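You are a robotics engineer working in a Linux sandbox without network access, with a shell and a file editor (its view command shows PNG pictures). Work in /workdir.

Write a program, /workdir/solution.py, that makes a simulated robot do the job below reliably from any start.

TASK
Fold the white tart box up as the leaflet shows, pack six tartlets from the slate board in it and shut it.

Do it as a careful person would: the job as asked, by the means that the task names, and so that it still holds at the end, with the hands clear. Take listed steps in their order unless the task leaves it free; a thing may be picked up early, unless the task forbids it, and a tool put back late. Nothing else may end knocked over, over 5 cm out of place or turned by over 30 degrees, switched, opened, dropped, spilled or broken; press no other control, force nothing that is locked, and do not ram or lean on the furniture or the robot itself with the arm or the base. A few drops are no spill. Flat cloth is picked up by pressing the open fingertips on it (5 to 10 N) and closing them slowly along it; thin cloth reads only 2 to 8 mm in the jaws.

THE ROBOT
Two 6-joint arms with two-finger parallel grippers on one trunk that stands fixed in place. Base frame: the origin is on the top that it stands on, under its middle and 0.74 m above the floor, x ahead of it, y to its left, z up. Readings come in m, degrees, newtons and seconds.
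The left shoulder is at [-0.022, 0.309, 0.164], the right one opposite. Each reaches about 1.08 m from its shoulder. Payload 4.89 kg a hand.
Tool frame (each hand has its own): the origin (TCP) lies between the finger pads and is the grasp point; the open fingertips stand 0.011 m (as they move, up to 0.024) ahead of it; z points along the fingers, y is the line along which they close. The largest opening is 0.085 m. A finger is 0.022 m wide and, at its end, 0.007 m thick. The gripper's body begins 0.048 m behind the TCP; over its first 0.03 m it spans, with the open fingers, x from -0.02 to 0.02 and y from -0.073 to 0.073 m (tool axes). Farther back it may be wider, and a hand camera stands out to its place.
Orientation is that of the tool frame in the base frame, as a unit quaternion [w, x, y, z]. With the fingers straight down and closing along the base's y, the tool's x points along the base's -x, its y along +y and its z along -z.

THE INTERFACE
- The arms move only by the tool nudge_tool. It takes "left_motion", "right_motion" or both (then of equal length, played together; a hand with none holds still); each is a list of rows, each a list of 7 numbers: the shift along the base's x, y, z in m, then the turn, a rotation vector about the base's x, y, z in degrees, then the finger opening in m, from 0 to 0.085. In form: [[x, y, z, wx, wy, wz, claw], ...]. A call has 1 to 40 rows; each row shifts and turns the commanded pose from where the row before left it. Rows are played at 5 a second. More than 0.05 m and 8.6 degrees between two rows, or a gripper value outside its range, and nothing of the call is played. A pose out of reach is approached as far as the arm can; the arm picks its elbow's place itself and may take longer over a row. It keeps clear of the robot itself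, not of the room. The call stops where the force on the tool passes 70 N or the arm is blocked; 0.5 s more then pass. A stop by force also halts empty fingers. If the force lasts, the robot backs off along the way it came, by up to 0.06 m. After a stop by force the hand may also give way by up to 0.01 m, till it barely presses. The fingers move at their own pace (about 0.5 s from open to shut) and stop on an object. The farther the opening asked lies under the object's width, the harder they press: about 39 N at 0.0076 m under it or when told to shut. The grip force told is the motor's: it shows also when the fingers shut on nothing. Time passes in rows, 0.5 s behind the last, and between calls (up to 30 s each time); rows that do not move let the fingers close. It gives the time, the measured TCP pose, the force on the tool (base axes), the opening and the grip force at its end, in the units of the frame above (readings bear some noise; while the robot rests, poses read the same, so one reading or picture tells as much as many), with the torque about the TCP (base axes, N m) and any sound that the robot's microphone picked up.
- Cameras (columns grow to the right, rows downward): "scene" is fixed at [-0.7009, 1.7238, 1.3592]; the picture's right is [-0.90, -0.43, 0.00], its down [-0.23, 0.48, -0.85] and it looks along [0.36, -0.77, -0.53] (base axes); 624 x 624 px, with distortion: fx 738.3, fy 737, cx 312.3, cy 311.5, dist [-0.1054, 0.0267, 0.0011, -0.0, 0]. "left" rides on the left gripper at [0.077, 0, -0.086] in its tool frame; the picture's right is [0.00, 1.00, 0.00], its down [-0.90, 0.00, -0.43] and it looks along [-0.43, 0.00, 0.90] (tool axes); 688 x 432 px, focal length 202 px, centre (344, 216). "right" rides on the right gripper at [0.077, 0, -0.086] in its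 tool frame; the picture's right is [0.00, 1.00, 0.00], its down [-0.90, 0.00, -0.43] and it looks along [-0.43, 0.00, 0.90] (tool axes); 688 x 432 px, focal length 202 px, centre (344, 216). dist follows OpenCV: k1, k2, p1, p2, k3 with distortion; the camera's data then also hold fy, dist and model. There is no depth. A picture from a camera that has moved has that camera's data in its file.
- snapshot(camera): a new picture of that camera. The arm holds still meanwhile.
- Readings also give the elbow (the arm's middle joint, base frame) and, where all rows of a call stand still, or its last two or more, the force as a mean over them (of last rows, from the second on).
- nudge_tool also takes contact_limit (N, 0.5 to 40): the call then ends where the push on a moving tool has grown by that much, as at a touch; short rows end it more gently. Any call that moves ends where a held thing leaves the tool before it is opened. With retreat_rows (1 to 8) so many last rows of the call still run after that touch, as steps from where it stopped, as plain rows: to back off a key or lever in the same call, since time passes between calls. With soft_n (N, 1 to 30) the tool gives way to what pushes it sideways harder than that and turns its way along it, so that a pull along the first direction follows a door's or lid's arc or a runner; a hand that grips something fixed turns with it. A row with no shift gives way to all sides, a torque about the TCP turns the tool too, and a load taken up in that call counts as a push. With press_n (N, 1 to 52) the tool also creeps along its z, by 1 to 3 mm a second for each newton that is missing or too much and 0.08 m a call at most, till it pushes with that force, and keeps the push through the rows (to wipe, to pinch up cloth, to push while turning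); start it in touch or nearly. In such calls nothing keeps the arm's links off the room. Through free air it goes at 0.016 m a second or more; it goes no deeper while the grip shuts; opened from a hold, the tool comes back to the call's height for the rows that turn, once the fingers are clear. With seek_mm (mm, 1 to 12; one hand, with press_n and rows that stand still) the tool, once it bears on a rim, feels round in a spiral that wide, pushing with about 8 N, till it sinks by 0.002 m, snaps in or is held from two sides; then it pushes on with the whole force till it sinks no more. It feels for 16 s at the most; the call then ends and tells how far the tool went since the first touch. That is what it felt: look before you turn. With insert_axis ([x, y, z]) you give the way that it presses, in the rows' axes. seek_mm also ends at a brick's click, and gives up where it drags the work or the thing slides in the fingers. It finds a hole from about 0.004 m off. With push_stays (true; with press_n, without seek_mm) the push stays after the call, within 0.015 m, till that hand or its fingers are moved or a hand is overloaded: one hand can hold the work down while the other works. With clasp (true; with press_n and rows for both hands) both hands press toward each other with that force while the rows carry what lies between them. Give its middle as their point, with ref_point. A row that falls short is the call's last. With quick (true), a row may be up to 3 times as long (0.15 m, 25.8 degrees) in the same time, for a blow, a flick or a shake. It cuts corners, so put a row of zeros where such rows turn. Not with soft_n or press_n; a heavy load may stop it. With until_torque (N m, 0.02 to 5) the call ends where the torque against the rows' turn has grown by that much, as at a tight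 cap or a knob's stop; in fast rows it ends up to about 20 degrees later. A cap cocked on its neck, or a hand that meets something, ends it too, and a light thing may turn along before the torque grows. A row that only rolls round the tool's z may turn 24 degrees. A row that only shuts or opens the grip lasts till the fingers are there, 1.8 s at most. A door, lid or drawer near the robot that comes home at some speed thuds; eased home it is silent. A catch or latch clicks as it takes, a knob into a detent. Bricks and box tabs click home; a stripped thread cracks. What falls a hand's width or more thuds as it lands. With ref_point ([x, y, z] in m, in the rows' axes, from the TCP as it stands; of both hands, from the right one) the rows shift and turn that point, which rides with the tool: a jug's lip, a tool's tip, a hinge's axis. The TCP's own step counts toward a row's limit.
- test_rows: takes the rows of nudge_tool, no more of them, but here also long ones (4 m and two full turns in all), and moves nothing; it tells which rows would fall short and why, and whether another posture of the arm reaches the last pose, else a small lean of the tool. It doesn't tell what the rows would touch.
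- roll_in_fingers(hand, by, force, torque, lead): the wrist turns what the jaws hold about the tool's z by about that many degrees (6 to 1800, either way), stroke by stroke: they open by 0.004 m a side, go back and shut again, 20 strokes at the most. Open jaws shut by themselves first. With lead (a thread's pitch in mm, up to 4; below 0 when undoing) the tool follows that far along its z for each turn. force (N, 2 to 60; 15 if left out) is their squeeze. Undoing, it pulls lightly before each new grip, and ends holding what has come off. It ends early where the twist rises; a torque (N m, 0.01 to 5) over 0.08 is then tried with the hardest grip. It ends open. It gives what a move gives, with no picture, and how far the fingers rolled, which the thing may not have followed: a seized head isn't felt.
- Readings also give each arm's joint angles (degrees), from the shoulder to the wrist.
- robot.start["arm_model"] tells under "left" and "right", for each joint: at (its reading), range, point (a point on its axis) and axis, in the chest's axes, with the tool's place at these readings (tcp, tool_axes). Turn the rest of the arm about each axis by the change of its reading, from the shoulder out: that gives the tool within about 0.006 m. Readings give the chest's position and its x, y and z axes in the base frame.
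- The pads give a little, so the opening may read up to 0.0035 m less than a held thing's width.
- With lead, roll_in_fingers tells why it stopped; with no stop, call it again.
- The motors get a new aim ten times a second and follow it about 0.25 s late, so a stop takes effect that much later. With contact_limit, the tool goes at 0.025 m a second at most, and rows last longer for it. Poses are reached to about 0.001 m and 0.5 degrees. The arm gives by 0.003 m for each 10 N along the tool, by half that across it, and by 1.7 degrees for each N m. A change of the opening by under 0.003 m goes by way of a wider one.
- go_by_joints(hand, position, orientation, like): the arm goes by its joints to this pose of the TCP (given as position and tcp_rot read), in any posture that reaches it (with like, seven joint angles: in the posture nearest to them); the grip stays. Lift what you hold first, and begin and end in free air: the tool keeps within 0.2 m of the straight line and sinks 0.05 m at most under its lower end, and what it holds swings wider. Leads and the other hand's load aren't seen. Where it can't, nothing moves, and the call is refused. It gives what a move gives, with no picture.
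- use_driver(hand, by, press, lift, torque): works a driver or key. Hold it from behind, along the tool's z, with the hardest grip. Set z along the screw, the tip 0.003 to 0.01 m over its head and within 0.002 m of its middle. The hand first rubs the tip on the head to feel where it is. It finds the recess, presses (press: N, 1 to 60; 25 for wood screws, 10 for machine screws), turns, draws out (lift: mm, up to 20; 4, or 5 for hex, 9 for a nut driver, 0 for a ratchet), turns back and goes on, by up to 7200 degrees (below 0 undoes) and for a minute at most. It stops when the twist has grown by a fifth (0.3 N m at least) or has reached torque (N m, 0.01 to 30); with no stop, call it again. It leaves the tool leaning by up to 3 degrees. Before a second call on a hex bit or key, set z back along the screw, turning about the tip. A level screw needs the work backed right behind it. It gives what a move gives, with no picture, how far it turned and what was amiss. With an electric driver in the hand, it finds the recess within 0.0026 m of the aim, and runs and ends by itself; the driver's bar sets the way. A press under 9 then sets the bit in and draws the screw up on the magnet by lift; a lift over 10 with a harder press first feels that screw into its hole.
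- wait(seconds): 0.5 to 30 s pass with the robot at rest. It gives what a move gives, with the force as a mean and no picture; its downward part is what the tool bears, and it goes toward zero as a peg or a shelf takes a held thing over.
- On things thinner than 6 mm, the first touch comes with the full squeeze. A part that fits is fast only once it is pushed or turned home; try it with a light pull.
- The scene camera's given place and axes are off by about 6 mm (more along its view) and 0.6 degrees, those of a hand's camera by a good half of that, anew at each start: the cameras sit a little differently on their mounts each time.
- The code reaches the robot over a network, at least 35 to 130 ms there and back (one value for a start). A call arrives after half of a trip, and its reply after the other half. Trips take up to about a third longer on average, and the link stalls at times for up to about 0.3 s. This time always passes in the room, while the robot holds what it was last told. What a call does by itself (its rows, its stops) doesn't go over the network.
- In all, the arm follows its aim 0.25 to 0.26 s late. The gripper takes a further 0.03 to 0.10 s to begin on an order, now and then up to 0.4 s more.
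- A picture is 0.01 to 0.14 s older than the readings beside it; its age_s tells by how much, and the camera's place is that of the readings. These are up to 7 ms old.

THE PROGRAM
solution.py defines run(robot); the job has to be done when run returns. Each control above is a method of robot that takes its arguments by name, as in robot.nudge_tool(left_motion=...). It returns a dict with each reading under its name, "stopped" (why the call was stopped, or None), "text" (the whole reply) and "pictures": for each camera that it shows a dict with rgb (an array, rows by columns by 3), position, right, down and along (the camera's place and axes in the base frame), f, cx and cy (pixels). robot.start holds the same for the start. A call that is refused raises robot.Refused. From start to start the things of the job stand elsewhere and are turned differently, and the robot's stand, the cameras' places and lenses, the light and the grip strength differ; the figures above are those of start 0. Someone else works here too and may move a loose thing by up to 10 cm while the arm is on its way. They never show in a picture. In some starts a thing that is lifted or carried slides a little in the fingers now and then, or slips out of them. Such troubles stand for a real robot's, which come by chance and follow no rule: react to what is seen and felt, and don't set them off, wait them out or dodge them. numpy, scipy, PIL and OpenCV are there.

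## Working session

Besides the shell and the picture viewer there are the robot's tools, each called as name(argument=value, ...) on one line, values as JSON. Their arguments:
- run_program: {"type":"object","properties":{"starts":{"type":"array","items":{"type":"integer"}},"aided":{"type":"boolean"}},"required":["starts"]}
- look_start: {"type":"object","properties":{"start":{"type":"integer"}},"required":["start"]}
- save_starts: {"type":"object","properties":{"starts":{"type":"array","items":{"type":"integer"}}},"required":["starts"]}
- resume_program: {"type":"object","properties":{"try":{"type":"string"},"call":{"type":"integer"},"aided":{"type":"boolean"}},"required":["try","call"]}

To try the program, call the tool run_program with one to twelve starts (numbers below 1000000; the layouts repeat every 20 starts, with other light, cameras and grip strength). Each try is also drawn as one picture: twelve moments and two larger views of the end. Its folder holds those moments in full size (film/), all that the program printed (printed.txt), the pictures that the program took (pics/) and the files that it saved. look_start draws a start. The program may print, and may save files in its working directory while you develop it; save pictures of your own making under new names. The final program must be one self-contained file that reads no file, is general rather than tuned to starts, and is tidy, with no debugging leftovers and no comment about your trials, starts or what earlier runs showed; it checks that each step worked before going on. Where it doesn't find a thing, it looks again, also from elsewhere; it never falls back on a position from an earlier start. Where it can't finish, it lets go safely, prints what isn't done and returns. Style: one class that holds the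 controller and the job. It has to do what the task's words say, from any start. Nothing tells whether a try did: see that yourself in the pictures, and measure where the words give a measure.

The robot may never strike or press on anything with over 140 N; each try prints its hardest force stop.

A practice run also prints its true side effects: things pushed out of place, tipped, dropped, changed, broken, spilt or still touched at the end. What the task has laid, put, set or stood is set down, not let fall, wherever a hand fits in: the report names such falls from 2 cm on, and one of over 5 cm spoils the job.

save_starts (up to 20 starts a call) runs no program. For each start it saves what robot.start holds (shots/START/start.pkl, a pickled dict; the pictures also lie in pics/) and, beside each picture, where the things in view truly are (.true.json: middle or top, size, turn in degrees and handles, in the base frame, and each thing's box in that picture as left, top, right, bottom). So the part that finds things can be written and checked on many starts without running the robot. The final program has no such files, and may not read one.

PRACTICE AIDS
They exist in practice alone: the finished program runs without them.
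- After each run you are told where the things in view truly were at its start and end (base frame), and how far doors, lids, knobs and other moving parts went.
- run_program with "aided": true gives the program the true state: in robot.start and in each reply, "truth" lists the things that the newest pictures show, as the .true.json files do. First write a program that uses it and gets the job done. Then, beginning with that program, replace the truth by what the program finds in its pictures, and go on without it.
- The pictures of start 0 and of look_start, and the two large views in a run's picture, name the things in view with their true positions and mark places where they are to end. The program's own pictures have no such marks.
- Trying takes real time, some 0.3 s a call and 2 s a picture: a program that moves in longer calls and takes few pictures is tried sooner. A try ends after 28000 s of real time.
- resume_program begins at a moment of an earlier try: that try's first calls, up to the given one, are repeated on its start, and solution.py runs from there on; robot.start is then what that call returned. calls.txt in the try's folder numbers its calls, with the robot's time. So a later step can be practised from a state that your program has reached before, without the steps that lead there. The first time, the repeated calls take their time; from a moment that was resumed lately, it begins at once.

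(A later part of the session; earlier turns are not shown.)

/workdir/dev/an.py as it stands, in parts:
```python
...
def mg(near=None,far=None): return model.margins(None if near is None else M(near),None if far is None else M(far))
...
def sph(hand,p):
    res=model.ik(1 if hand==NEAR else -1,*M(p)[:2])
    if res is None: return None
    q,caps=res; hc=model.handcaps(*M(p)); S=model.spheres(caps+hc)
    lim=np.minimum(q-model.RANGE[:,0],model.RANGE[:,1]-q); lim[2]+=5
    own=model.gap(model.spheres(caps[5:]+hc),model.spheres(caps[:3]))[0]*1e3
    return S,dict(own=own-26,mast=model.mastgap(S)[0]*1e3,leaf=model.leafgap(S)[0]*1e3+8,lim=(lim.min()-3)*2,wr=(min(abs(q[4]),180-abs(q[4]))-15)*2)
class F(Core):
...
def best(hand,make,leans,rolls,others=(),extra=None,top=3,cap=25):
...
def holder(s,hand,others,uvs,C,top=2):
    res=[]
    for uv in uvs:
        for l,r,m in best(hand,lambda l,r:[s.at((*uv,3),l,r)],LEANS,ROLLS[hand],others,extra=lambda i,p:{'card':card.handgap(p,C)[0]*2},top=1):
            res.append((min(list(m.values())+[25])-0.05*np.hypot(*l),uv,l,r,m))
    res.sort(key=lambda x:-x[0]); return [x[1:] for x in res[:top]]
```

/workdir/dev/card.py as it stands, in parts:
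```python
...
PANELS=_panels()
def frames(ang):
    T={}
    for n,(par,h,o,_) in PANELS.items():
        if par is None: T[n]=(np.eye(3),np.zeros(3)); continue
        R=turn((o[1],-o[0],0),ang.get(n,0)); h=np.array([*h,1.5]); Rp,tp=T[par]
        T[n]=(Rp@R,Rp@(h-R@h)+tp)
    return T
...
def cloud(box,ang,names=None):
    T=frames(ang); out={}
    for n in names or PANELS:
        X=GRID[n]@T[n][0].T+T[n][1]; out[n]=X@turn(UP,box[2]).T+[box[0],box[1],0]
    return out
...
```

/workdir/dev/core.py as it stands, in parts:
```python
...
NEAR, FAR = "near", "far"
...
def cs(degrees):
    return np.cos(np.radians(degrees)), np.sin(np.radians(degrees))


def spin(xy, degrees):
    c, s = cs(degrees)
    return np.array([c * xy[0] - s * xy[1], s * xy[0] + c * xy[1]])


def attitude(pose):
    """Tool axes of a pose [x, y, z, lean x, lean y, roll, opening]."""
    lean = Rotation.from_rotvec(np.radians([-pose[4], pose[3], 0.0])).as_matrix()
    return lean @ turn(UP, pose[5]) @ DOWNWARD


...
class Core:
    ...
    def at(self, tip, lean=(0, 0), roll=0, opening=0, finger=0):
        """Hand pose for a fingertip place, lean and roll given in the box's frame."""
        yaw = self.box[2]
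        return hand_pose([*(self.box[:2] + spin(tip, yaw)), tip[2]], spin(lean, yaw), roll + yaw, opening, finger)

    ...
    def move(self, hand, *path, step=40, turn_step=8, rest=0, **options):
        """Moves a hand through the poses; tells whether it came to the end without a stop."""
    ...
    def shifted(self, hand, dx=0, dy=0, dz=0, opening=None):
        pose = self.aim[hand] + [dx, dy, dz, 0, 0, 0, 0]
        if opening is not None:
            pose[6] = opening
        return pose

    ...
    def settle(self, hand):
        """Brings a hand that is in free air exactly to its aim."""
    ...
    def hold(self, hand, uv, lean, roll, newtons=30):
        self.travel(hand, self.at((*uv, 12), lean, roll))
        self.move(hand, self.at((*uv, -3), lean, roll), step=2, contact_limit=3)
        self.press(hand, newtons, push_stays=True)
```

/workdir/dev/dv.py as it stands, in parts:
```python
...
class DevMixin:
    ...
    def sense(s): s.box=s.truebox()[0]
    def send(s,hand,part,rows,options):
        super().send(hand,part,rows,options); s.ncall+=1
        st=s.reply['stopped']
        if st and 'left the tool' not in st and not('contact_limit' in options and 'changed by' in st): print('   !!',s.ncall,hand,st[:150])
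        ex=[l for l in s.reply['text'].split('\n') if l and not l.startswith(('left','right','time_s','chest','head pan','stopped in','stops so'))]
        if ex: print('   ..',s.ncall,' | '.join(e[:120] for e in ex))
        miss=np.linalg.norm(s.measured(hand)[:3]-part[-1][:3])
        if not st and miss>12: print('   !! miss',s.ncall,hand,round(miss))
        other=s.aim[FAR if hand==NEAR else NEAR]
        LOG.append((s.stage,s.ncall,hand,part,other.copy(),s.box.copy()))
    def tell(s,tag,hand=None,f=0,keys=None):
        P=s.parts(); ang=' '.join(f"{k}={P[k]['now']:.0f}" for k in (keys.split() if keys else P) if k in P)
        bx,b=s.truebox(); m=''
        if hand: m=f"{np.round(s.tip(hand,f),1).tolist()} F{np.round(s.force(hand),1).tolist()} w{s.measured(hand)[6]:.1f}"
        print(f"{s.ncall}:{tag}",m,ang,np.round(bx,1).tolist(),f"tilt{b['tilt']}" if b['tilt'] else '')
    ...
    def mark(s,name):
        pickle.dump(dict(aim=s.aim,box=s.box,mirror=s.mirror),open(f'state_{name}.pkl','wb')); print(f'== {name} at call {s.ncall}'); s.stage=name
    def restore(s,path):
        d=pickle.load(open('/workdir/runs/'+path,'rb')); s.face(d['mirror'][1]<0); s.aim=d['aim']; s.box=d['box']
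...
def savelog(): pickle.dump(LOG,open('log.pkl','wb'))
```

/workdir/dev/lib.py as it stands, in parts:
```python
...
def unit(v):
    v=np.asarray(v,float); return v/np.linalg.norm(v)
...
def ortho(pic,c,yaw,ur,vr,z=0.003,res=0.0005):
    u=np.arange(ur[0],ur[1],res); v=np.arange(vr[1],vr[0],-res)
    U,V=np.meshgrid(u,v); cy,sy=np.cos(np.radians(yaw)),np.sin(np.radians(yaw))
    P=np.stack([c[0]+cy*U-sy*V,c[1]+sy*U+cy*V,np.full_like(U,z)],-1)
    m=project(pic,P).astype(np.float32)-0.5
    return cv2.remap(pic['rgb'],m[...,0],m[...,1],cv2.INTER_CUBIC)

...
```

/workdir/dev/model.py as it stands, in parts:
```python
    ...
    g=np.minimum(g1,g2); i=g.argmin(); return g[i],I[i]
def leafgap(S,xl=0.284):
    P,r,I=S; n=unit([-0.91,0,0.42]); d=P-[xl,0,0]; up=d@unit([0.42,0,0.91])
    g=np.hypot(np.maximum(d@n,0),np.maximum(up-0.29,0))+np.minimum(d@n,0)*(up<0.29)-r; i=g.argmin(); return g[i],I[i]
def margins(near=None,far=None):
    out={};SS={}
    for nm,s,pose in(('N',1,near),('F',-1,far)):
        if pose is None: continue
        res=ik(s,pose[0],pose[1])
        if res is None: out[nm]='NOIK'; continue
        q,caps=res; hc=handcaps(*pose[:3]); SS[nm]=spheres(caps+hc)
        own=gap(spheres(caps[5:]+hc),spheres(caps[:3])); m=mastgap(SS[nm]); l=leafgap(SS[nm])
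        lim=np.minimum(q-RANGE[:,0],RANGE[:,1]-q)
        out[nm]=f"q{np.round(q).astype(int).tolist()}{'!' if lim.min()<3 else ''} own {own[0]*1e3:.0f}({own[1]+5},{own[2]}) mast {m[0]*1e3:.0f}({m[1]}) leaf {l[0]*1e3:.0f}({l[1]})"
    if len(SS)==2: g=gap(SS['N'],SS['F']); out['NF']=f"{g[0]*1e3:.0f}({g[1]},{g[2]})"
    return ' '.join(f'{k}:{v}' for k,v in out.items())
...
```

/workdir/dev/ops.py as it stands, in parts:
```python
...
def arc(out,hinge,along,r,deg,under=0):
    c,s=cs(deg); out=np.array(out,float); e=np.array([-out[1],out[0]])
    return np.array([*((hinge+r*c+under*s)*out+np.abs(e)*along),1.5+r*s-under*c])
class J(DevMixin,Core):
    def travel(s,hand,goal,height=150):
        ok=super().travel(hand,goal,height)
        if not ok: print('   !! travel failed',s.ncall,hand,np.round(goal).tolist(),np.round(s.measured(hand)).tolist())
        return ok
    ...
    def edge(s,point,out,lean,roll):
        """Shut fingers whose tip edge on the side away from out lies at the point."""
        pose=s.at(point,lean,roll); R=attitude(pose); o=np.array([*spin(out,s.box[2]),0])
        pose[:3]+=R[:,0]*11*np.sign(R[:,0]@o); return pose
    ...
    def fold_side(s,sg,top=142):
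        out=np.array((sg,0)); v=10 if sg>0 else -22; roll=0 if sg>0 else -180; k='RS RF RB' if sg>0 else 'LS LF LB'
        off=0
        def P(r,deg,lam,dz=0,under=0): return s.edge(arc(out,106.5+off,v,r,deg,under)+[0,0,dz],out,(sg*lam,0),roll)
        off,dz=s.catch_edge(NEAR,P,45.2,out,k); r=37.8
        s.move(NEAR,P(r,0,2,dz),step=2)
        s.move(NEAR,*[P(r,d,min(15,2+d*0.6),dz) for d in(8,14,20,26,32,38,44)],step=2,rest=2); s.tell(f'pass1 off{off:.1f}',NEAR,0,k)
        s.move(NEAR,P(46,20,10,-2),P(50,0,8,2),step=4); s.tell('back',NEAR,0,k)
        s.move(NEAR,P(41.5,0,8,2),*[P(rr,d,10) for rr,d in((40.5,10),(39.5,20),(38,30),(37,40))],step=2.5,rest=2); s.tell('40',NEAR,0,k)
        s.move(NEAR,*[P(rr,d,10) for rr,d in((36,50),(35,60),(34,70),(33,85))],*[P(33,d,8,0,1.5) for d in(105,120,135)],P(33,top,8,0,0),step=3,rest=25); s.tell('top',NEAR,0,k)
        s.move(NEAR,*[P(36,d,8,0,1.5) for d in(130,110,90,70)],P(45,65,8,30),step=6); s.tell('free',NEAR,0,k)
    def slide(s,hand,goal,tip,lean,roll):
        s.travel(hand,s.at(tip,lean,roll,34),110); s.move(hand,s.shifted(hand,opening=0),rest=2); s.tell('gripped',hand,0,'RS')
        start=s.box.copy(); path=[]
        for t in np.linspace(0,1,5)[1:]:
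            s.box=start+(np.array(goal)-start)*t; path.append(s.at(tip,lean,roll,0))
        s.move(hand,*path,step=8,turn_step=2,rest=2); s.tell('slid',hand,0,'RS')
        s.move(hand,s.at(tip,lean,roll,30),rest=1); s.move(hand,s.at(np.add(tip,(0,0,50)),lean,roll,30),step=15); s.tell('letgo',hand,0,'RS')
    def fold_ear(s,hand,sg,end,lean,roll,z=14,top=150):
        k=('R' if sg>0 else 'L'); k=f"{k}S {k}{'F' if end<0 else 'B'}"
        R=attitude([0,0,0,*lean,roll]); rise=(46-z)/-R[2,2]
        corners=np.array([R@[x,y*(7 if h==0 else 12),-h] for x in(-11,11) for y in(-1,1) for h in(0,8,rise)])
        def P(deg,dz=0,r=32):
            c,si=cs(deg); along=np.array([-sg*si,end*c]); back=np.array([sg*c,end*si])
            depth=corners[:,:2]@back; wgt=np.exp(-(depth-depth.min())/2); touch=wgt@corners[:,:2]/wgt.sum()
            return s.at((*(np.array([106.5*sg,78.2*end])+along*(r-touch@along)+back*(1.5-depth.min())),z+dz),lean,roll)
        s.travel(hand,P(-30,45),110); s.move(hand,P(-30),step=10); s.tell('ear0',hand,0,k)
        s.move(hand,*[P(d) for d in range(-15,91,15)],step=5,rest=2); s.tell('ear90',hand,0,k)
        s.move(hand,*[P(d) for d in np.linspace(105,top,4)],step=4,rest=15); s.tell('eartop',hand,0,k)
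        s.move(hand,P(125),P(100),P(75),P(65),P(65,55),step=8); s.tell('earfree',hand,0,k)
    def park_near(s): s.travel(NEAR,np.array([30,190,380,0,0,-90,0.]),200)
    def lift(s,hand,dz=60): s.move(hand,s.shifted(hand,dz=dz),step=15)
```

```bash
cd /workdir; python3 - <<'E'
import sys; sys.path.insert(0,'dev')
from an import *
L=pickle.load(open('runs/024_start13/log.pkl','rb'))
for st,n,h,part,other,box in L:
    if n in(10,11,12):
        s=F(box)
        for p in part[::3]+[part[-1]]:
            t=p[:3]+attitude(p)@[0,0,24]
            print(n,np.round([*spin(t[:2]-box[:2],-box[2]),t[2]]).tolist(),mg(p,other))
p=np.array([18,306,44,-20,-20,30,0.]); print(mg(p,other))
E
```

```text
10 [-133.0, 101.0, 63.0] N:q[100, -26, 148, 98, 106, 133] own 59(9,1) mast 159(11) leaf 146(0) F:q[49, 18, 130, 154, 66, -84] own 190(6,2) mast 93(9) leaf 37(13) NF:228(11,14)
10 [-133.0, 101.0, 36.0] N:q[100, -22, 151, 105, 106, 133] own 65(9,1) mast 156(11) leaf 146(0) F:q[49, 18, 130, 154, 66, -84] own 190(6,2) mast 93(9) leaf 37(13) NF:228(11,14)
10 [-133.0, 101.0, 18.0] N:q[100, -19, 153, 111, 106, 133] own 69(5,0) mast 156(11) leaf 146(0) F:q[49, 18, 130, 154, 66, -84] own 190(6,2) mast 93(9) leaf 37(13) NF:228(5,14)
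11 [-133.0, 101.0, 18.0] N:q[100, -19, 153, 111, 106, 133] own 69(5,0) mast 156(11) leaf 146(0) F:q[49, 18, 130, 154, 66, -84] own 190(6,2) mast 93(9) leaf 37(13) NF:228(5,14)
11 [-129.0, 110.0, 18.0] N:q[100, -21, 154, 110, 106, 132] own 60(5,0) mast 164(11) leaf 146(0) F:q[49, 18, 130, 154, 66, -84] own 190(6,2) mast 93(9) leaf 37(13) NF:232(11,14)
11 [-116.0, 116.0, 18.0] N:q[97, -24, 156, 109, 107, 129] own 48(5,0) mast 168(11) leaf 146(0) F:q[49, 18, 130, 154, 66, -84] own 190(6,2) mast 93(9) leaf 37(13) NF:226(11,14)
11 [-103.0, 116.0, 18.0] N:q[93, -26, 157, 109, 109, 126] own 39(5,0) mast 168(11) leaf 146(0) F:q[49, 18, 130, 154, 66, -84] own 190(6,2) mast 93(9) leaf 37(13) NF:216(11,14)
11 [-93.0, 114.0, 18.0] N:q[90, -28, 158, 110, 110, 123] own 33(5,0) mast 163(7) leaf 146(0) F:q[49, 18, 130, 154, 66, -84] own 190(6,2) mast 93(9) leaf 37(13) NF:208(11,14)
11 [-79.0, 115.0, 18.0] N:q[86, -30, 159, 110, 111, 118] own 25(5,0) mast 159(7) leaf 146(0) F:q[49, 18, 130, 154, 66, -84] own 190(6,2) mast 93(9) leaf 37(13) NF:198(11,14)
11 [-65.0, 113.0, 18.0] N:q[82, -31, 160, 111, 113, 114] own 18(5,0) mast 153(7) leaf 146(0) F:q[49, 18, 130, 154, 66, -84] own 190(6,2) mast 93(9) leaf 37(13) NF:187(11,14)
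11 [-62.0, 105.0, 18.0] N:q[81, -29, 160, 113, 113, 114] own 22(5,0) mast 145(7) leaf 146(0) F:q[49, 18, 130, 154, 66, -84] own 190(6,2) mast 93(9) leaf 37(13) NF:179(11,14)
11 [-62.0, 105.0, 18.0] N:q[81, -29, 160, 113, 113, 114] own 22(5,0) mast 145(7) leaf 146(0) F:q[49, 18, 130, 154, 66, -84] own 190(6,2) mast 93(9) leaf 37(13) NF:179(11,14)
12 [-62.0, 105.0, 18.0] N:q[81, -29, 160, 113, 113, 114] own 22(5,0) mast 145(7) leaf 146(0) F:q[49, 18, 130, 154, 66, -84] own 190(6,2) mast 93(9) leaf 37(13) NF:179(11,14)
12 [-62.0, 97.0, 18.0] N:q[81, -27, 159, 114, 113, 114] own 29(5,0) mast 137(7) leaf 146(0) F:q[49, 18, 130, 154, 66, -84] own 190(6,2) mast 93(9) leaf 37(13) NF:174(11,14)
12 [-66.0, 86.0, 18.0] N:q[83, -23, 157, 116, 112, 116] own 40(5,0) mast 128(7) leaf 146(0) F:q[49, 18, 130, 154, 66, -84] own 190(6,2) mast 93(9) leaf 37(13) NF:170(11,14)
12 [-69.0, 75.0, 18.0] N:q[84, -20, 156, 117, 112, 117] own 50(5,0) mast 118(7) leaf 146(0) F:q[49, 18, 130, 154, 66, -84] own 190(6,2) mast 93(9) leaf 37(13) NF:165(11,14)
12 [-69.0, 72.0, 18.0] N:q[84, -20, 155, 117, 112, 117] own 54(5,0) mast 115(7) leaf 146(0) F:q[49, 18, 130, 154, 66, -84] own 190(6,2) mast 93(9) leaf 37(13) NF:163(11,14)
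12 [-69.0, 72.0, 18.0] N:q[84, -20, 155, 117, 112, 117] own 54(5,0) mast 115(7) leaf 146(0) F:q[49, 18, 130, 154, 66, -84] own 190(6,2) mast 93(9) leaf 37(13) NF:163(11,14)
12 [-69.0, 72.0, 18.0] N:q[84, -20, 155, 117, 112, 117] own 54(5,0) mast 115(7) leaf 146(0) F:q[49, 18, 130, 154, 66, -84] own 190(6,2) mast 93(9) leaf 37(13) NF:163(11,14)
12 [-69.0, 72.0, 18.0] N:q[84, -20, 155, 117, 112, 117] own 54(5,0) mast 115(7) leaf 146(0) F:q[49, 18, 130, 154, 66, -84] own 190(6,2) mast 93(9) leaf 37(13) NF:163(11,14)
12 [-69.0, 72.0, 18.0] N:q[84, -20, 155, 117, 112, 117] own 54(5,0) mast 115(7) leaf 146(0) F:q[49, 18, 130, 154, 66, -84] own 190(6,2) mast 93(9) leaf 37(13) NF:163(11,14)
12 [-69.0, 72.0, 18.0] N:q[84, -20, 155, 117, 112, 117] own 54(5,0) mast 115(7) leaf 146(0) F:q[49, 18, 130, 154, 66, -84] own 190(6,2) mast 93(9) leaf 37(13) NF:163(11,14)
N:q[87, -31, 158, 108, 111, 120] own 30(5,0) mast 160(7) leaf 146(0) F:q[49, 18, 130, 154, 66, -84] own 190(6,2) mast 93(9) leaf 37(13) NF:201(11,14)
```

View /workdir/runs/024_start13/film.png

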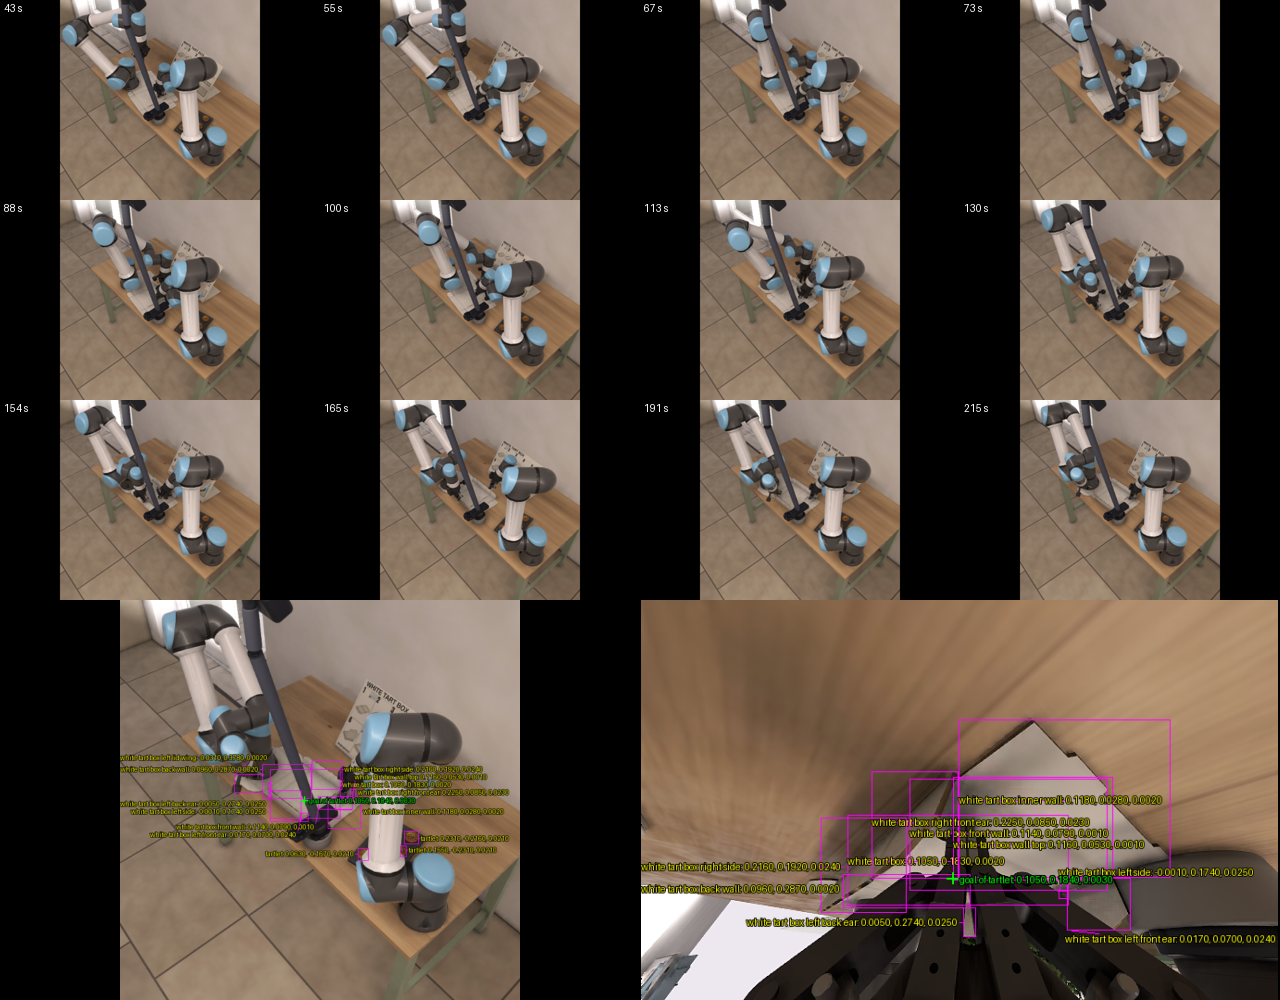

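```bash
cd /workdir; cat > dev/space.py <<'E'
import sys; sys.path.insert(0,'/workdir/dev')
from an import *
import json,glob,cv2,re
def things(k):
    T={}
    fs=glob.glob(f'/workdir/shots/{k}/pics/*.true.json')
    for f in fs:
        for t in json.load(open(f))['things']: T[(t['name'],tuple(t['centre']) if t['name']=='tartlet' else 0)]=t
    for f in glob.glob(f'/workdir/runs/014_start{k}/*.pkl'):
        r=pickle.load(open(f,'rb'))
        if isinstance(r,dict):
            for t in r.get('truth',[]): T[(t['name'],tuple(t['centre']) if t['name']=='tartlet' else 0)]=t
    return T
def rect(t,m):
    a,b=np.array(t['size'][:2])*500
    return np.array([(np.array(t['centre'][:2])*1000+spin(p,t['yaw']))*[1,m] for p in((a,b),(-a,b),(-a,-b),(a,-b))])
LEAF={};SLATE={};BOX={}
for k in range(20):
    T=things(k); m=-1 if k in(5,7,9,15) else 1
    if ('tart box leaflet',0) in T: LEAF[k]=rect(T['tart box leaflet',0],m)
    if ('slate board',0) in T: SLATE[k]=rect(T['slate board',0],m)
    if ('white tart box',0) in T:
        t=T['white tart box',0]; BOX[k]=np.array([t['centre'][0]*1000,t['centre'][1]*1000*m,t['yaw'] if m>0 else (360-t['yaw'])%360-180])
def draw(boxes,out='/tmp/a.png',ang={}):
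    im=np.full((900,800,3),255,np.uint8); px=lambda P:np.round((np.array(P)[...,:2]*[1,-1]+[280,600])).astype(np.int32)
    for k,r in LEAF.items(): cv2.polylines(im,[px(r)],1,(0,0,255) if k in(5,7,9,15) else (0,140,255)); 
    for k,r in SLATE.items(): cv2.polylines(im,[px(r)],1,(90,90,90))
    for c,r in(((0,0),45),((60,420),70),((60,420),235)): cv2.circle(im,tuple(map(int,px(c))),r,(0,0,0))
    for b,col in zip(boxes,[(255,0,0),(0,150,0),(200,0,200)]*9):
        T=card.frames(ang)
        for n,p in card.PANELS.items():
            X=np.array([[*q,1.5] for q in p[3]])@T[n][0].T+T[n][1]; cv2.polylines(im,[px([spin(x,b[2])+b[:2] for x in X])],1,col)
    cv2.imwrite(out,im)
if __name__=='__main__':
    print(sorted(LEAF),sorted(SLATE),{k:np.round(v).astype(int).tolist() for k,v in BOX.items()})
    draw([np.array([105,175,22.]),np.array([108,205,-12.])],ang=dict(RS=79,LS=79))
E
python3 dev/space.py
```

```text
[0, 1, 2, 3, 4, 6, 8, 10, 11, 12, 13, 14, 16, 17, 18, 19] [2, 5, 6, 7, 9, 11, 12, 13, 14, 15, 16, 18] {0: [87, 157, -10], 1: [157, 199, -21], 2: [143, 156, 10], 3: [54, 173, 10], 4: [150, 184, -12], 5: [198, 152, -32], 6: [124, 158, 8], 7: [221, 149, 12], 8: [148, 172, -8], 9: [58, 185, 13], 10: [159, 144, 9], 11: [188, 133, 9], 12: [183, 138, 10], 13: [66, 167, -11], 14: [64, 187, 5], 15: [33, 199, 12], 16: [177, 167, -9], 17: [75, 191, 6], 18: [103, 169, -9], 19: [153, 152, -4]}
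```

View /tmp/a.png

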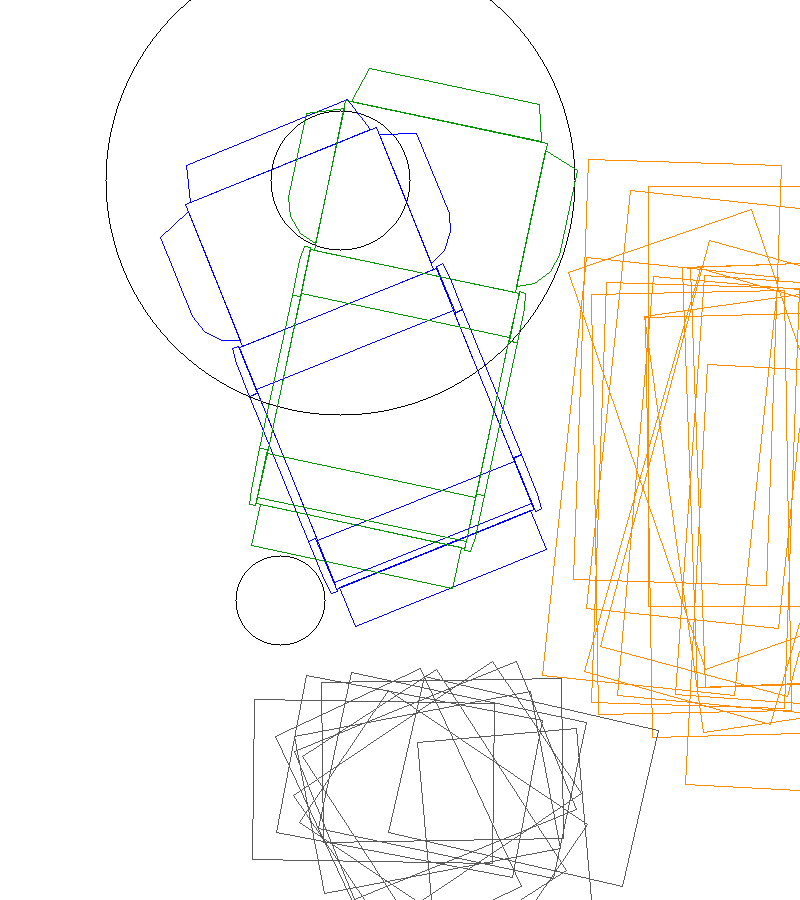

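```bash
cd /workdir; ls runs/014_start5 runs/014_start5/pics; python3 - <<'E'
import sys; sys.path.insert(0,'dev')
from lib import *
import glob
tiles=[]
for k in(5,7,9,15):
    for f in sorted(glob.glob(f'runs/014_start{k}/*.pkl')):
        r=pickle.load(open(f,'rb'))
        if 'right' in r['pictures']:
            im=ortho(r['pictures']['right'],(0,0),0,(-0.3,0.42),(-0.6,0.12),z=0,res=0.002).copy()
            for x in(-0.2,-0.1,0): cv2.line(im,(int((x+.3)/.002),0),(int((x+.3)/.002),360),(255,0,0))
            for y in(-0.4,-0.2,0): cv2.line(im,(0,int((.12-y)/.002)),(360,int((.12-y)/.002)),(0,0,255))
            tiles.append(im[:360,:360]); break
Image.fromarray(np.vstack([np.hstack(tiles[:2]),np.hstack(tiles[2:])])).save('/tmp/a.png')
E
```

```text
runs/014_start5:
calls.txt
film
film.png
left.pkl
left.png
pics
printed.txt
right.pkl
right.png
scene.pkl
scene.png
solution.py

runs/014_start5/pics:
000_left.json
000_left.png
000_right.json
000_right.png
000_scene.json
000_scene.png
006_left.json
006_left.png
007_right.json
007_right.png
008_scene.json
008_scene.png
```

View /tmp/a.png

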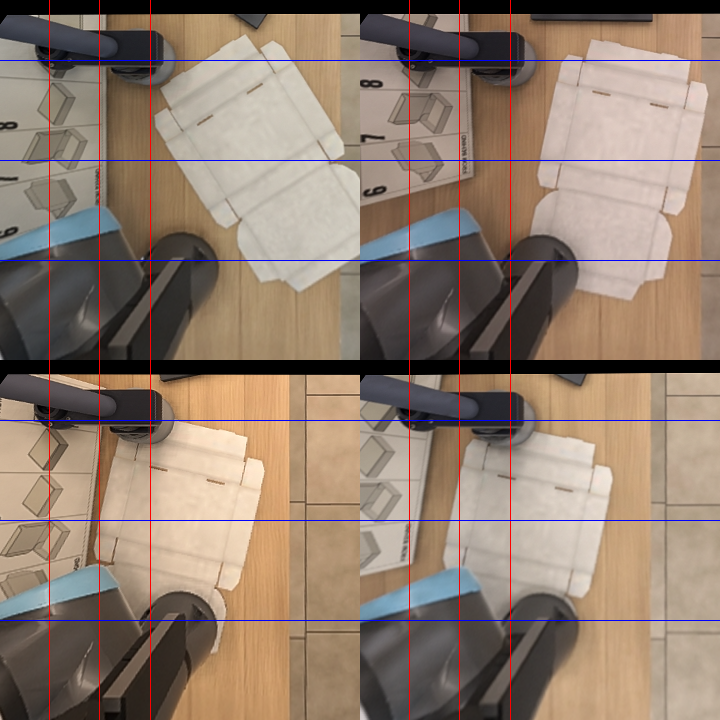

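```bash
cd /workdir; python3 - <<'E'
s=open('dev/model.py').read()
a=s.index('def leafgap'); b=s.index('def margins')
s=s[:a]+'''def leafgap(S):
    P,r,I=S; G=[]
    for sg,x0,ymax in((1,0.284+0.1*np.clip(P[:,1]-0.134,-0.2,0.06),0.44),(-1,-0.072+0*P[:,1],0.24),(-1,-0.088+0*P[:,1],0.36)):
        n=unit([-0.91*sg,0,0.42]); d=P.copy(); d[:,0]-=x0; up=d@unit([0.42*sg,0,0.91]); side=np.maximum(P[:,1]-ymax,0)
        if LEAFSIDE*sg<0: continue
        G.append(np.sqrt(np.maximum(d@n,0)**2+np.maximum(up-0.29,0)**2+side**2)+np.minimum(d@n,0)*(up<0.29)*(side==0)-r)
    g=np.min(G,0); i=g.argmin(); return g[i],I[i]
LEAFSIDE=0
'''+s[b:]
open('dev/model.py','w').write(s)
s=open('dev/an.py').read()
s=s.replace("own=own-26","own=own-28").replace("leaf=model.leafgap(S)[0]*1e3+8","leaf=model.leafgap(S)[0]*1e3+3")
s+='''
def earpose(s,sg,end,deg,lean,roll,z=14,r=30):
    R=attitude([0,0,0,*lean,roll]); rise=(46-z)/-R[2,2]
    corners=np.array([R@[x,y*(7 if h==0 else 12),-h] for x in(-11,11) for y in(-1,1) for h in(0,8,rise)])
    c,si=cs(deg); along=np.array([-sg*si,end*c]); back=np.array([sg*c,end*si])
    depth=corners[:,:2]@back; wgt=np.exp(-(depth-depth.min())/2); touch=wgt@corners[:,:2]/wgt.sum()
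    return s.at((*(np.array([106.5*sg,78.2*end])+along*(r-touch@along)+back*(1.5-depth.min())),z),lean,roll)
'''
open('dev/an.py','w').write(s)
E
cat > /tmp/e.py <<'E'
import sys; sys.path.insert(0,'/workdir/dev')
from an import *
def rep(box,name,hand,sg,end,degs):
    s=F(box); L=[(a,b) for a in range(-25,26,5) for b in range(-25,26,5) if np.hypot(a,b)<29]
    print(box,name,hand,degs,best(hand,lambda l,r:[earpose(s,sg,end,d,l,r) for d in degs],L,[-90 if hand==NEAR else 90],top=2,cap=20))
for box in[(110,175,22),(120,170,30),(135,165,22)]:
    rep(box,'LB',NEAR,-1,1,(-28,10,40)); rep(box,'LB',NEAR,-1,1,(65,90,120,150)); rep(box,'RF',NEAR,1,-1,(-28,30,90,150)); rep(box,'RB',FAR,1,1,(-28,30,90,150))
for box in[(108,205,-12),(115,195,-5)]:
    rep(box,'LF',NEAR,-1,-1,(-28,10,40,90,150)); rep(box,'RB',NEAR,1,1,(-28,10,40));rep(box,'RB',NEAR,1,1,(65,90,120,150));rep(box,'RF',NEAR,1,-1,(-28,30,90,150))
E
time python3 /tmp/e.py
```

```text
(110, 175, 22) LB near (-28, 10, 40) [((-5, -25), -90, {'own': 10, 'mast': 30, 'leaf': 14, 'lim': 30}), ((-10, -25), -90, {'own': 23, 'mast': 30, 'leaf': 6, 'lim': 34})]
(110, 175, 22) LB near (65, 90, 120, 150) [((-15, -15), -90, {'own': 23, 'leaf': 20, 'lim': 28}), ((-20, -10), -90, {'own': 29, 'leaf': 21, 'lim': 27})]
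(110, 175, 22) RF near (-28, 30, 90, 150) [((-5, 0), -90, {'leaf': 13, 'lim': 31}), ((-5, 5), -90, {'own': 32, 'leaf': 13, 'lim': 24})]
(110, 175, 22) RB far (-28, 30, 90, 150) [((10, -15), 90, {'mast': 20, 'leaf': 9}), ((5, -20), 90, {'mast': 26, 'leaf': 9})]
(120, 170, 30) LB near (-28, 10, 40) [((-5, -15), -90, {'own': 20, 'leaf': 20, 'lim': 27}), ((-5, -20), -90, {'own': 25, 'mast': 23, 'leaf': 19, 'lim': 31})]
(120, 170, 30) LB near (65, 90, 120, 150) [((-15, 0), -90, {'own': 21, 'leaf': 21, 'lim': 20}), ((-15, -5), -90, {'own': 36, 'leaf': 20, 'lim': 25})]
(120, 170, 30) RF near (-28, 30, 90, 150) [((0, 5), -90, {'own': 35, 'leaf': 3, 'lim': 25}), ((0, 10), -90, {'own': 13, 'leaf': 3, 'lim': 18})]
(120, 170, 30) RB far (-28, 30, 90, 150) [((10, -15), 90, {'mast': 16, 'leaf': 8}), ((5, -20), 90, {'mast': 23, 'leaf': 8})]
(135, 165, 22) LB near (-28, 10, 40) [((-15, -20), -90, {'own': 34, 'mast': 34, 'leaf': 20, 'lim': 34}), ((-10, -20), -90, {'own': 21, 'mast': 33, 'leaf': 20, 'lim': 30})]
(135, 165, 22) LB near (65, 90, 120, 150) [((-20, -5), -90, {'own': 26, 'leaf': 21, 'lim': 21}), ((-20, -10), -90, {'own': 30, 'leaf': 20, 'lim': 26})]
(135, 165, 22) RF near (-28, 30, 90, 150) [((0, 15), -90, {'own': 11, 'leaf': -10, 'lim': 17}), ((0, 20), -90, {'own': -10, 'leaf': -10, 'lim': 10})]
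(135, 165, 22) RB far (-28, 30, 90, 150) [((10, -5), 90, {'mast': 11, 'leaf': 9}), ((5, -10), 90, {'mast': 21, 'leaf': 9})]
(108, 205, -12) LF near (-28, 10, 40, 90, 150) [((0, 0), -90, {'own': 20, 'mast': 16, 'leaf': 17, 'lim': 20}), ((15, 5), -90, {'own': 16, 'mast': 15, 'leaf': 21, 'lim': 19})]
(108, 205, -12) RB near (-28, 10, 40) [((0, -25), -90, {'own': 15, 'leaf': 21, 'lim': 18}), ((5, -20), -90, {'own': 25, 'leaf': 14, 'lim': 21})]
(108, 205, -12) RB near (65, 90, 120, 150) [((10, -10), -90, {'own': 23, 'lim': 21}), ((15, 0), -90, {'own': 24, 'leaf': 31, 'lim': 22})]
(108, 205, -12) RF near (-28, 30, 90, 150) [((0, 0), -90, {'lim': 33}), ((-5, 0), -90, {'lim': 29})]
(115, 195, -5) LF near (-28, 10, 40, 90, 150) [((-10, 5), -90, {'own': 11, 'mast': 9, 'leaf': 14, 'lim': 17}), ((-5, 5), -90, {'own': 11, 'mast': 8, 'leaf': 20, 'lim': 17})]
(115, 195, -5) RB near (-28, 10, 40) [((0, -25), -90, {'own': 20, 'leaf': 18, 'lim': 20}), ((5, -15), -90, {'own': 17, 'leaf': 12, 'lim': 19})]
(115, 195, -5) RB near (65, 90, 120, 150) [((10, -10), -90, {'own': 22, 'lim': 21}), ((15, 0), -90, {'own': 20, 'leaf': 34, 'lim': 21})]
(115, 195, -5) RF near (-28, 30, 90, 150) [((0, 0), -90, {'leaf': 24, 'lim': 35}), ((-5, 0), -90, {'leaf': 31, 'lim': 31})]
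real	0m4.959s
user	0m5.083s
sys	0m0.044s
```

```bash
cd /workdir; cat > /tmp/e.py <<'E'
import sys; sys.path.insert(0,'/workdir/dev')
from an import *
L=[(a,b) for a in range(-30,26,5) for b in range(-30,26,5) if np.hypot(a,b)<34]
def rep(box,name,hand,sg,end,degs):
    s=F(box); 
    print(box,name,hand,degs,best(hand,lambda l,r:[earpose(s,sg,end,d,l,r) for d in degs],L,[-90 if hand==NEAR else 90],top=3,cap=18))
P1=(130,172,16);P2=(110,205,-10)
rep(P1,'LB',NEAR,-1,1,(-28,10,30)); rep(P1,'LB',NEAR,-1,1,(50,65,90,120,150))
ang=dict(RS=79,LS=79)
def hs(box,name,poses,uvs,ang):
    s=F(box); print(name,holder(s,FAR,poses,uvs,card.cloud(box,ang),top=3))
s=F(P1); hs(P1,'LB',[earpose(s,-1,1,d,l,-90) for d,l in((-28,(-15,-20)),(30,(-15,-20)),(90,(-20,-10)),(150,(-20,-10)))],[(40,-50),(60,-30),(20,-50)],ang)
s=F(P2)
hs(P2,'LF',[earpose(s,-1,-1,d,(-8,0),-90) for d in(-28,30,90,150)],[(60,-50),(60,0),(70,-105),(60,40)],ang)
hs(P2,'RB',[earpose(s,1,1,d,l,-90) for d,l in((-28,(8,-18)),(30,(8,-18)),(90,(15,0)),(150,(15,0)))],[(0,-50),(-30,-50),(0,-105),(40,-105),(40,-55)],ang)
hs(P2,'RF',[earpose(s,1,-1,d,(5,3),-90) for d in(-28,30,90,150)],[(-30,-50),(-30,-105),(-50,-105),(-20,-150),(-60,-150)],ang)
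print('RF far',best(FAR,lambda l,r:[earpose(s,1,-1,d,l,r) for d in(-28,30,90,150)],L,[0,90,180],top=3,cap=18))
poses=[earpose(s,1,-1,d,(5,-5),0) for d in(-28,30,90,150)]
print(holder(s,NEAR,poses,[(-30,0),(-50,-30),(-50,20),(0,40),(60,40)],card.cloud(P2,ang),top=3))
E
time python3 /tmp/e.py
```

```text
(130, 172, 16) LB near (-28, 10, 30) [((-15, -30), -90, {'own': 28, 'mast': 22, 'leaf': 17, 'lim': 37}), ((-15, -25), -90, {'own': 22, 'leaf': 16, 'lim': 33}), ((-10, -30), -90, {'own': 16, 'mast': 17, 'leaf': 20, 'lim': 34})]
(130, 172, 16) LB near (50, 65, 90, 120, 150) [((-25, -10), -90, {'own': 19, 'leaf': 24, 'lim': 22}), ((-20, -20), -90, {'own': 19, 'leaf': 20, 'lim': 29}), ((-25, -15), -90, {'own': 25, 'leaf': 23, 'lim': 27})]
LB [((40, -50), (0, 0), -45, {'leaf': 11, 'NF': 17, 'card': 0}), ((60, -30), (0, 0), -45, {'leaf': 11, 'NF': 20, 'card': 0}), ((20, -50), (0, 0), -45, {'leaf': 9, 'NF': 8, 'card': 0})]
LF [((60, -50), (0, 0), -45, {'leaf': 8, 'NF': 17, 'card': 0}), ((70, -105), (0, 0), -45, {'mast': 39, 'leaf': 11, 'NF': 15, 'card': 0}), ((60, 0), (10, 0), -45, {'leaf': 11, 'NF': 40, 'card': -2})]
RB [((0, -50), (0, 0), 0, {'mast': 9, 'leaf': 3, 'NF': 14, 'card': 0}), ((40, -105), (0, 0), -45, {'mast': 15, 'leaf': 8, 'NF': 35, 'card': 0}), ((40, -55), (0, 0), 0, {'mast': 32, 'leaf': 7, 'NF': 3, 'card': 0})]
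RF [((-20, -150), (10, 0), 90, {'mast': 1, 'leaf': 7, 'NF': 2, 'card': -2}), ((-30, -105), (10, -10), 0, {'mast': 1, 'leaf': 6, 'NF': -5, 'card': -4}), ((-50, -105), (-20, 10), 90, {'mast': -1, 'leaf': -3, 'NF': 3, 'card': -5})]
RF far [((10, -15), 0, {'leaf': 18}), ((10, -15), 90, {'leaf': 18}), ((15, -15), 0, {'leaf': 19})]
[((60, 40), (10, 0), -45, {'own': 12, 'lim': 18, 'NF': 2, 'card': -2}), ((-50, 20), (10, -10), 45, {'own': 7, 'lim': 17, 'NF': 7, 'card': -2}), ((0, 40), (10, -10), 45, {'own': 10, 'lim': 17, 'NF': 3, 'card': -2})]
real	0m21.231s
user	0m21.368s
sys	0m0.040s
```

```bash
cd /workdir; sed -i "s/card.handgap(p,C)\[0\]\*2}/card.handgap(p,C,skip=[('*','pad'),('base','plate'),('FW','plate'),('WT','plate'),('IW','plate'),('BW','plate')])[0]*2}/" dev/an.py; cat > /tmp/e.py <<'E'
import sys; sys.path.insert(0,'/workdir/dev')
from an import *
from ops import arc,J
F.edge=J.edge
P1=(130,172,16);P2=(110,205,-10)
ang=dict(RS=79,LS=79)
def hs(box,name,poses,uvs,ang,hand=FAR):
    s=F(box); print(name,holder(s,hand,poses,uvs,card.cloud(box,ang),top=3))
def side(s,sg,v,roll): 
    out=np.array((sg,0)); return [s.edge(arc(out,106.5,v,r,d),out,(sg*l,0),roll) for r,d,l in((52,0,2),(50,0,8),(38,20,15),(38,44,15),(33,90,10),(33,142,8))]
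s=F(P1)
for v in(-22,0,20):
    print('Lside',v,best(NEAR,lambda l,r:side(s,-1,v,r),[(0,0)],[-180,0]))
hs(P1,'LS',side(s,-1,0,-180),[(20,-52),(40,-50),(50,-20)],dict(RS=79))
hs(P1,'LB',[earpose(s,-1,1,d,l,-90) for d,l in((-28,(-15,-25)),(30,(-15,-25)),(90,(-25,-15)),(150,(-25,-15)))],[(40,-50),(20,-50)],ang)
s=F(P2)
hs(P2,'LF',[earpose(s,-1,-1,d,(-8,0),-90) for d in(-28,30,90,150)],[(60,-50),(50,-20),(70,-105)],ang)
hs(P2,'RB',[earpose(s,1,1,d,l,-90) for d,l in((-28,(8,-18)),(30,(8,-18)),(90,(15,0)),(150,(15,0)))],[(40,-105),(40,-55),(70,-105)],ang)
for P in (P2,(120,190,0)):
  s=F(P)
  poses=[earpose(s,1,-1,d,(10,-15),90) for d in(-28,30,90,150)]
  hs(P,'RF',poses,[(-50,-30),(-50,20),(0,40),(-60,-50)],ang,NEAR)
E
time python3 /tmp/e.py
```

```text
Lside -22 [((0, 0), -180, {'mast': -13, 'leaf': 19, 'lim': 32}), ((0, 0), 0, {'mast': -13, 'leaf': -12, 'lim': 32})]
Lside 0 [((0, 0), -180, {'mast': 7, 'leaf': 19, 'lim': 27}), ((0, 0), 0, {'mast': 7, 'leaf': -18, 'lim': 27})]
Lside 20 [((0, 0), -180, {'own': 27, 'mast': 27, 'leaf': 15, 'lim': 22}), ((0, 0), 0, {'own': 27, 'mast': 27, 'leaf': -23, 'lim': 22})]
LS [((40, -50), (0, -30), 0, {'leaf': 25}), ((20, -52), (10, -30), 0, {'leaf': 25, 'card': 38}), ((50, -20), (0, -30), 0, {'leaf': 22, 'NF': 39})]
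LB [((40, -50), (0, -30), -45, {'leaf': 25}), ((20, -50), (10, -30), 0, {'leaf': 25, 'card': 38})]
LF [((70, -105), (10, -30), 180, {'leaf': 26, 'card': 38}), ((60, -50), (20, -20), 180, {'leaf': 23, 'card': 24}), ((50, -20), (20, -20), -45, {'leaf': 20, 'card': 20})]
RB [((40, -105), (30, -10), 0, {'leaf': 27}), ((70, -105), (10, -30), 180, {'leaf': 26, 'card': 38}), ((40, -55), (20, -30), 135, {'leaf': 23, 'card': 27})]
RF [((-50, 20), (10, -20), 45, {'leaf': 36, 'lim': 28, 'NF': 29}), ((-60, -50), (-20, -10), -180, {'mast': 35, 'leaf': 28, 'lim': 27, 'NF': 36, 'card': 32}), ((-50, -30), (0, -10), 45, {'own': 35, 'leaf': 25, 'lim': 24, 'NF': 26})]
RF [((-50, -30), (0, -10), -135, {'leaf': 27, 'lim': 31, 'NF': 26}), ((-50, 20), (0, -20), 45, {'mast': 35, 'leaf': 28, 'lim': 31}), ((0, 40), (0, -20), 0, {'lim': 27, 'NF': 26})]
real	0m21.231s
user	0m21.341s
sys	0m0.064s
```

```bash
cd /workdir; python3 - <<'E'
s=open('dev/ops.py').read()
a=s.index('    def fold_ear('); b=s.index('    def park_near')
s=s[:a]+'''    def ear_pose(s,sg,end,deg,leans,roll,z=12,r=30):
        lean=np.array(leans[0])+np.subtract(leans[1],leans[0])*np.clip((deg-25)/50,0,1)
        R=attitude([0,0,0,*lean,roll]); rise=(46-z)/-R[2,2]
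        corners=np.array([R@[x,y*(7 if h==0 else 12),-h] for x in(-11,11) for y in(-1,1) for h in(0,8,rise)])
        c,si=cs(deg); along=np.array([-sg*si,end*c]); back=np.array([sg*c,end*si])
        depth=corners[:,:2]@back; wgt=np.exp(-(depth-depth.min())/2); touch=wgt@corners[:,:2]/wgt.sum()
        return s.at((*(np.array([106.5*sg,78.2*end])+along*(r-touch@along)+back*(1.5-depth.min())),z-(R[2,0]*11*np.sign(-R[2,0]))),lean,roll)
    def fold_ear(s,hand,sg,end,leans,roll,z=14,top=150):
        k=('R' if sg>0 else 'L'); k=f"{k}S {k}{'F' if end<0 else 'B'}"
        def P(deg,dz=0): return s.ear_pose(sg,end,deg,leans,roll,z)+[0,0,dz,0,0,0,0]
        s.travel(hand,P(-28,50),110); s.move(hand,P(-28),step=10); s.tell('ear0',hand,0,k)
        s.move(hand,*[P(d) for d in range(-15,46,15)],step=5,rest=2); s.tell('ear45',hand,0,k)
        s.move(hand,*[P(d) for d in range(60,91,15)],step=5,rest=2); s.tell('ear90',hand,0,k)
        s.move(hand,*[P(d) for d in np.linspace(105,top,4)],step=4,rest=15); s.tell('eartop',hand,0,k)
        s.move(hand,P(125),P(100),P(75),P(68),P(68,55),step=8); s.tell('earfree',hand,0,k)
'''+s[b:]
s=s.replace("v=10 if sg>0 else -22","v=10 if sg>0 else 15")
s=s.replace("s.move(hand,s.shifted(hand,dz=dz),step=15)","s.move(hand,s.shifted(hand,dz=dz),step=15); s.settle(hand)")
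open('dev/ops.py','w').write(s)
s=open('dev/dv.py').read()
s=s.replace("if not st and miss>12","if not st and miss>16")
open('dev/dv.py','w').write(s)
E
cat > solution.py <<'E'
import sys; sys.path.insert(0,'/workdir/dev')
from ops import *
def run(robot):
    s=J(robot); s.restore('023_start13/state_right.pkl'); s.settle(FAR); s.sense()
    s.slide(NEAR,(130,172,16),(110,10,22),(10,0),-90); s.sense()
    s.hold(FAR,(40,-50),(0,-30),0,35); s.sense()
    s.fold_side(-1); s.sense(); s.mark('sides')
    s.fold_ear(NEAR,-1,1,((-15,-25),(-25,-15)),-90); s.lift(FAR); s.sense(); s.mark('LB')
    s.slide(NEAR,(110,205,-10),(110,0,22),(10,0),-90); s.sense()
    s.hold(FAR,(70,-105),(10,-30),180,25); s.sense(); s.mark('held')
    s.fold_ear(NEAR,1,1,((8,-18),(15,0)),-90); s.sense()
    s.fold_ear(NEAR,-1,-1,((-10,0),(-3,0)),-90); s.lift(FAR); s.sense(); s.mark('LF')
    s.hold(NEAR,(-50,20),(10,-20),45,25); s.sense()
    s.fold_ear(FAR,1,-1,((12,-15),(10,-15)),90); s.mark('ears'); savelog()
E
```

```text
(no output)
```

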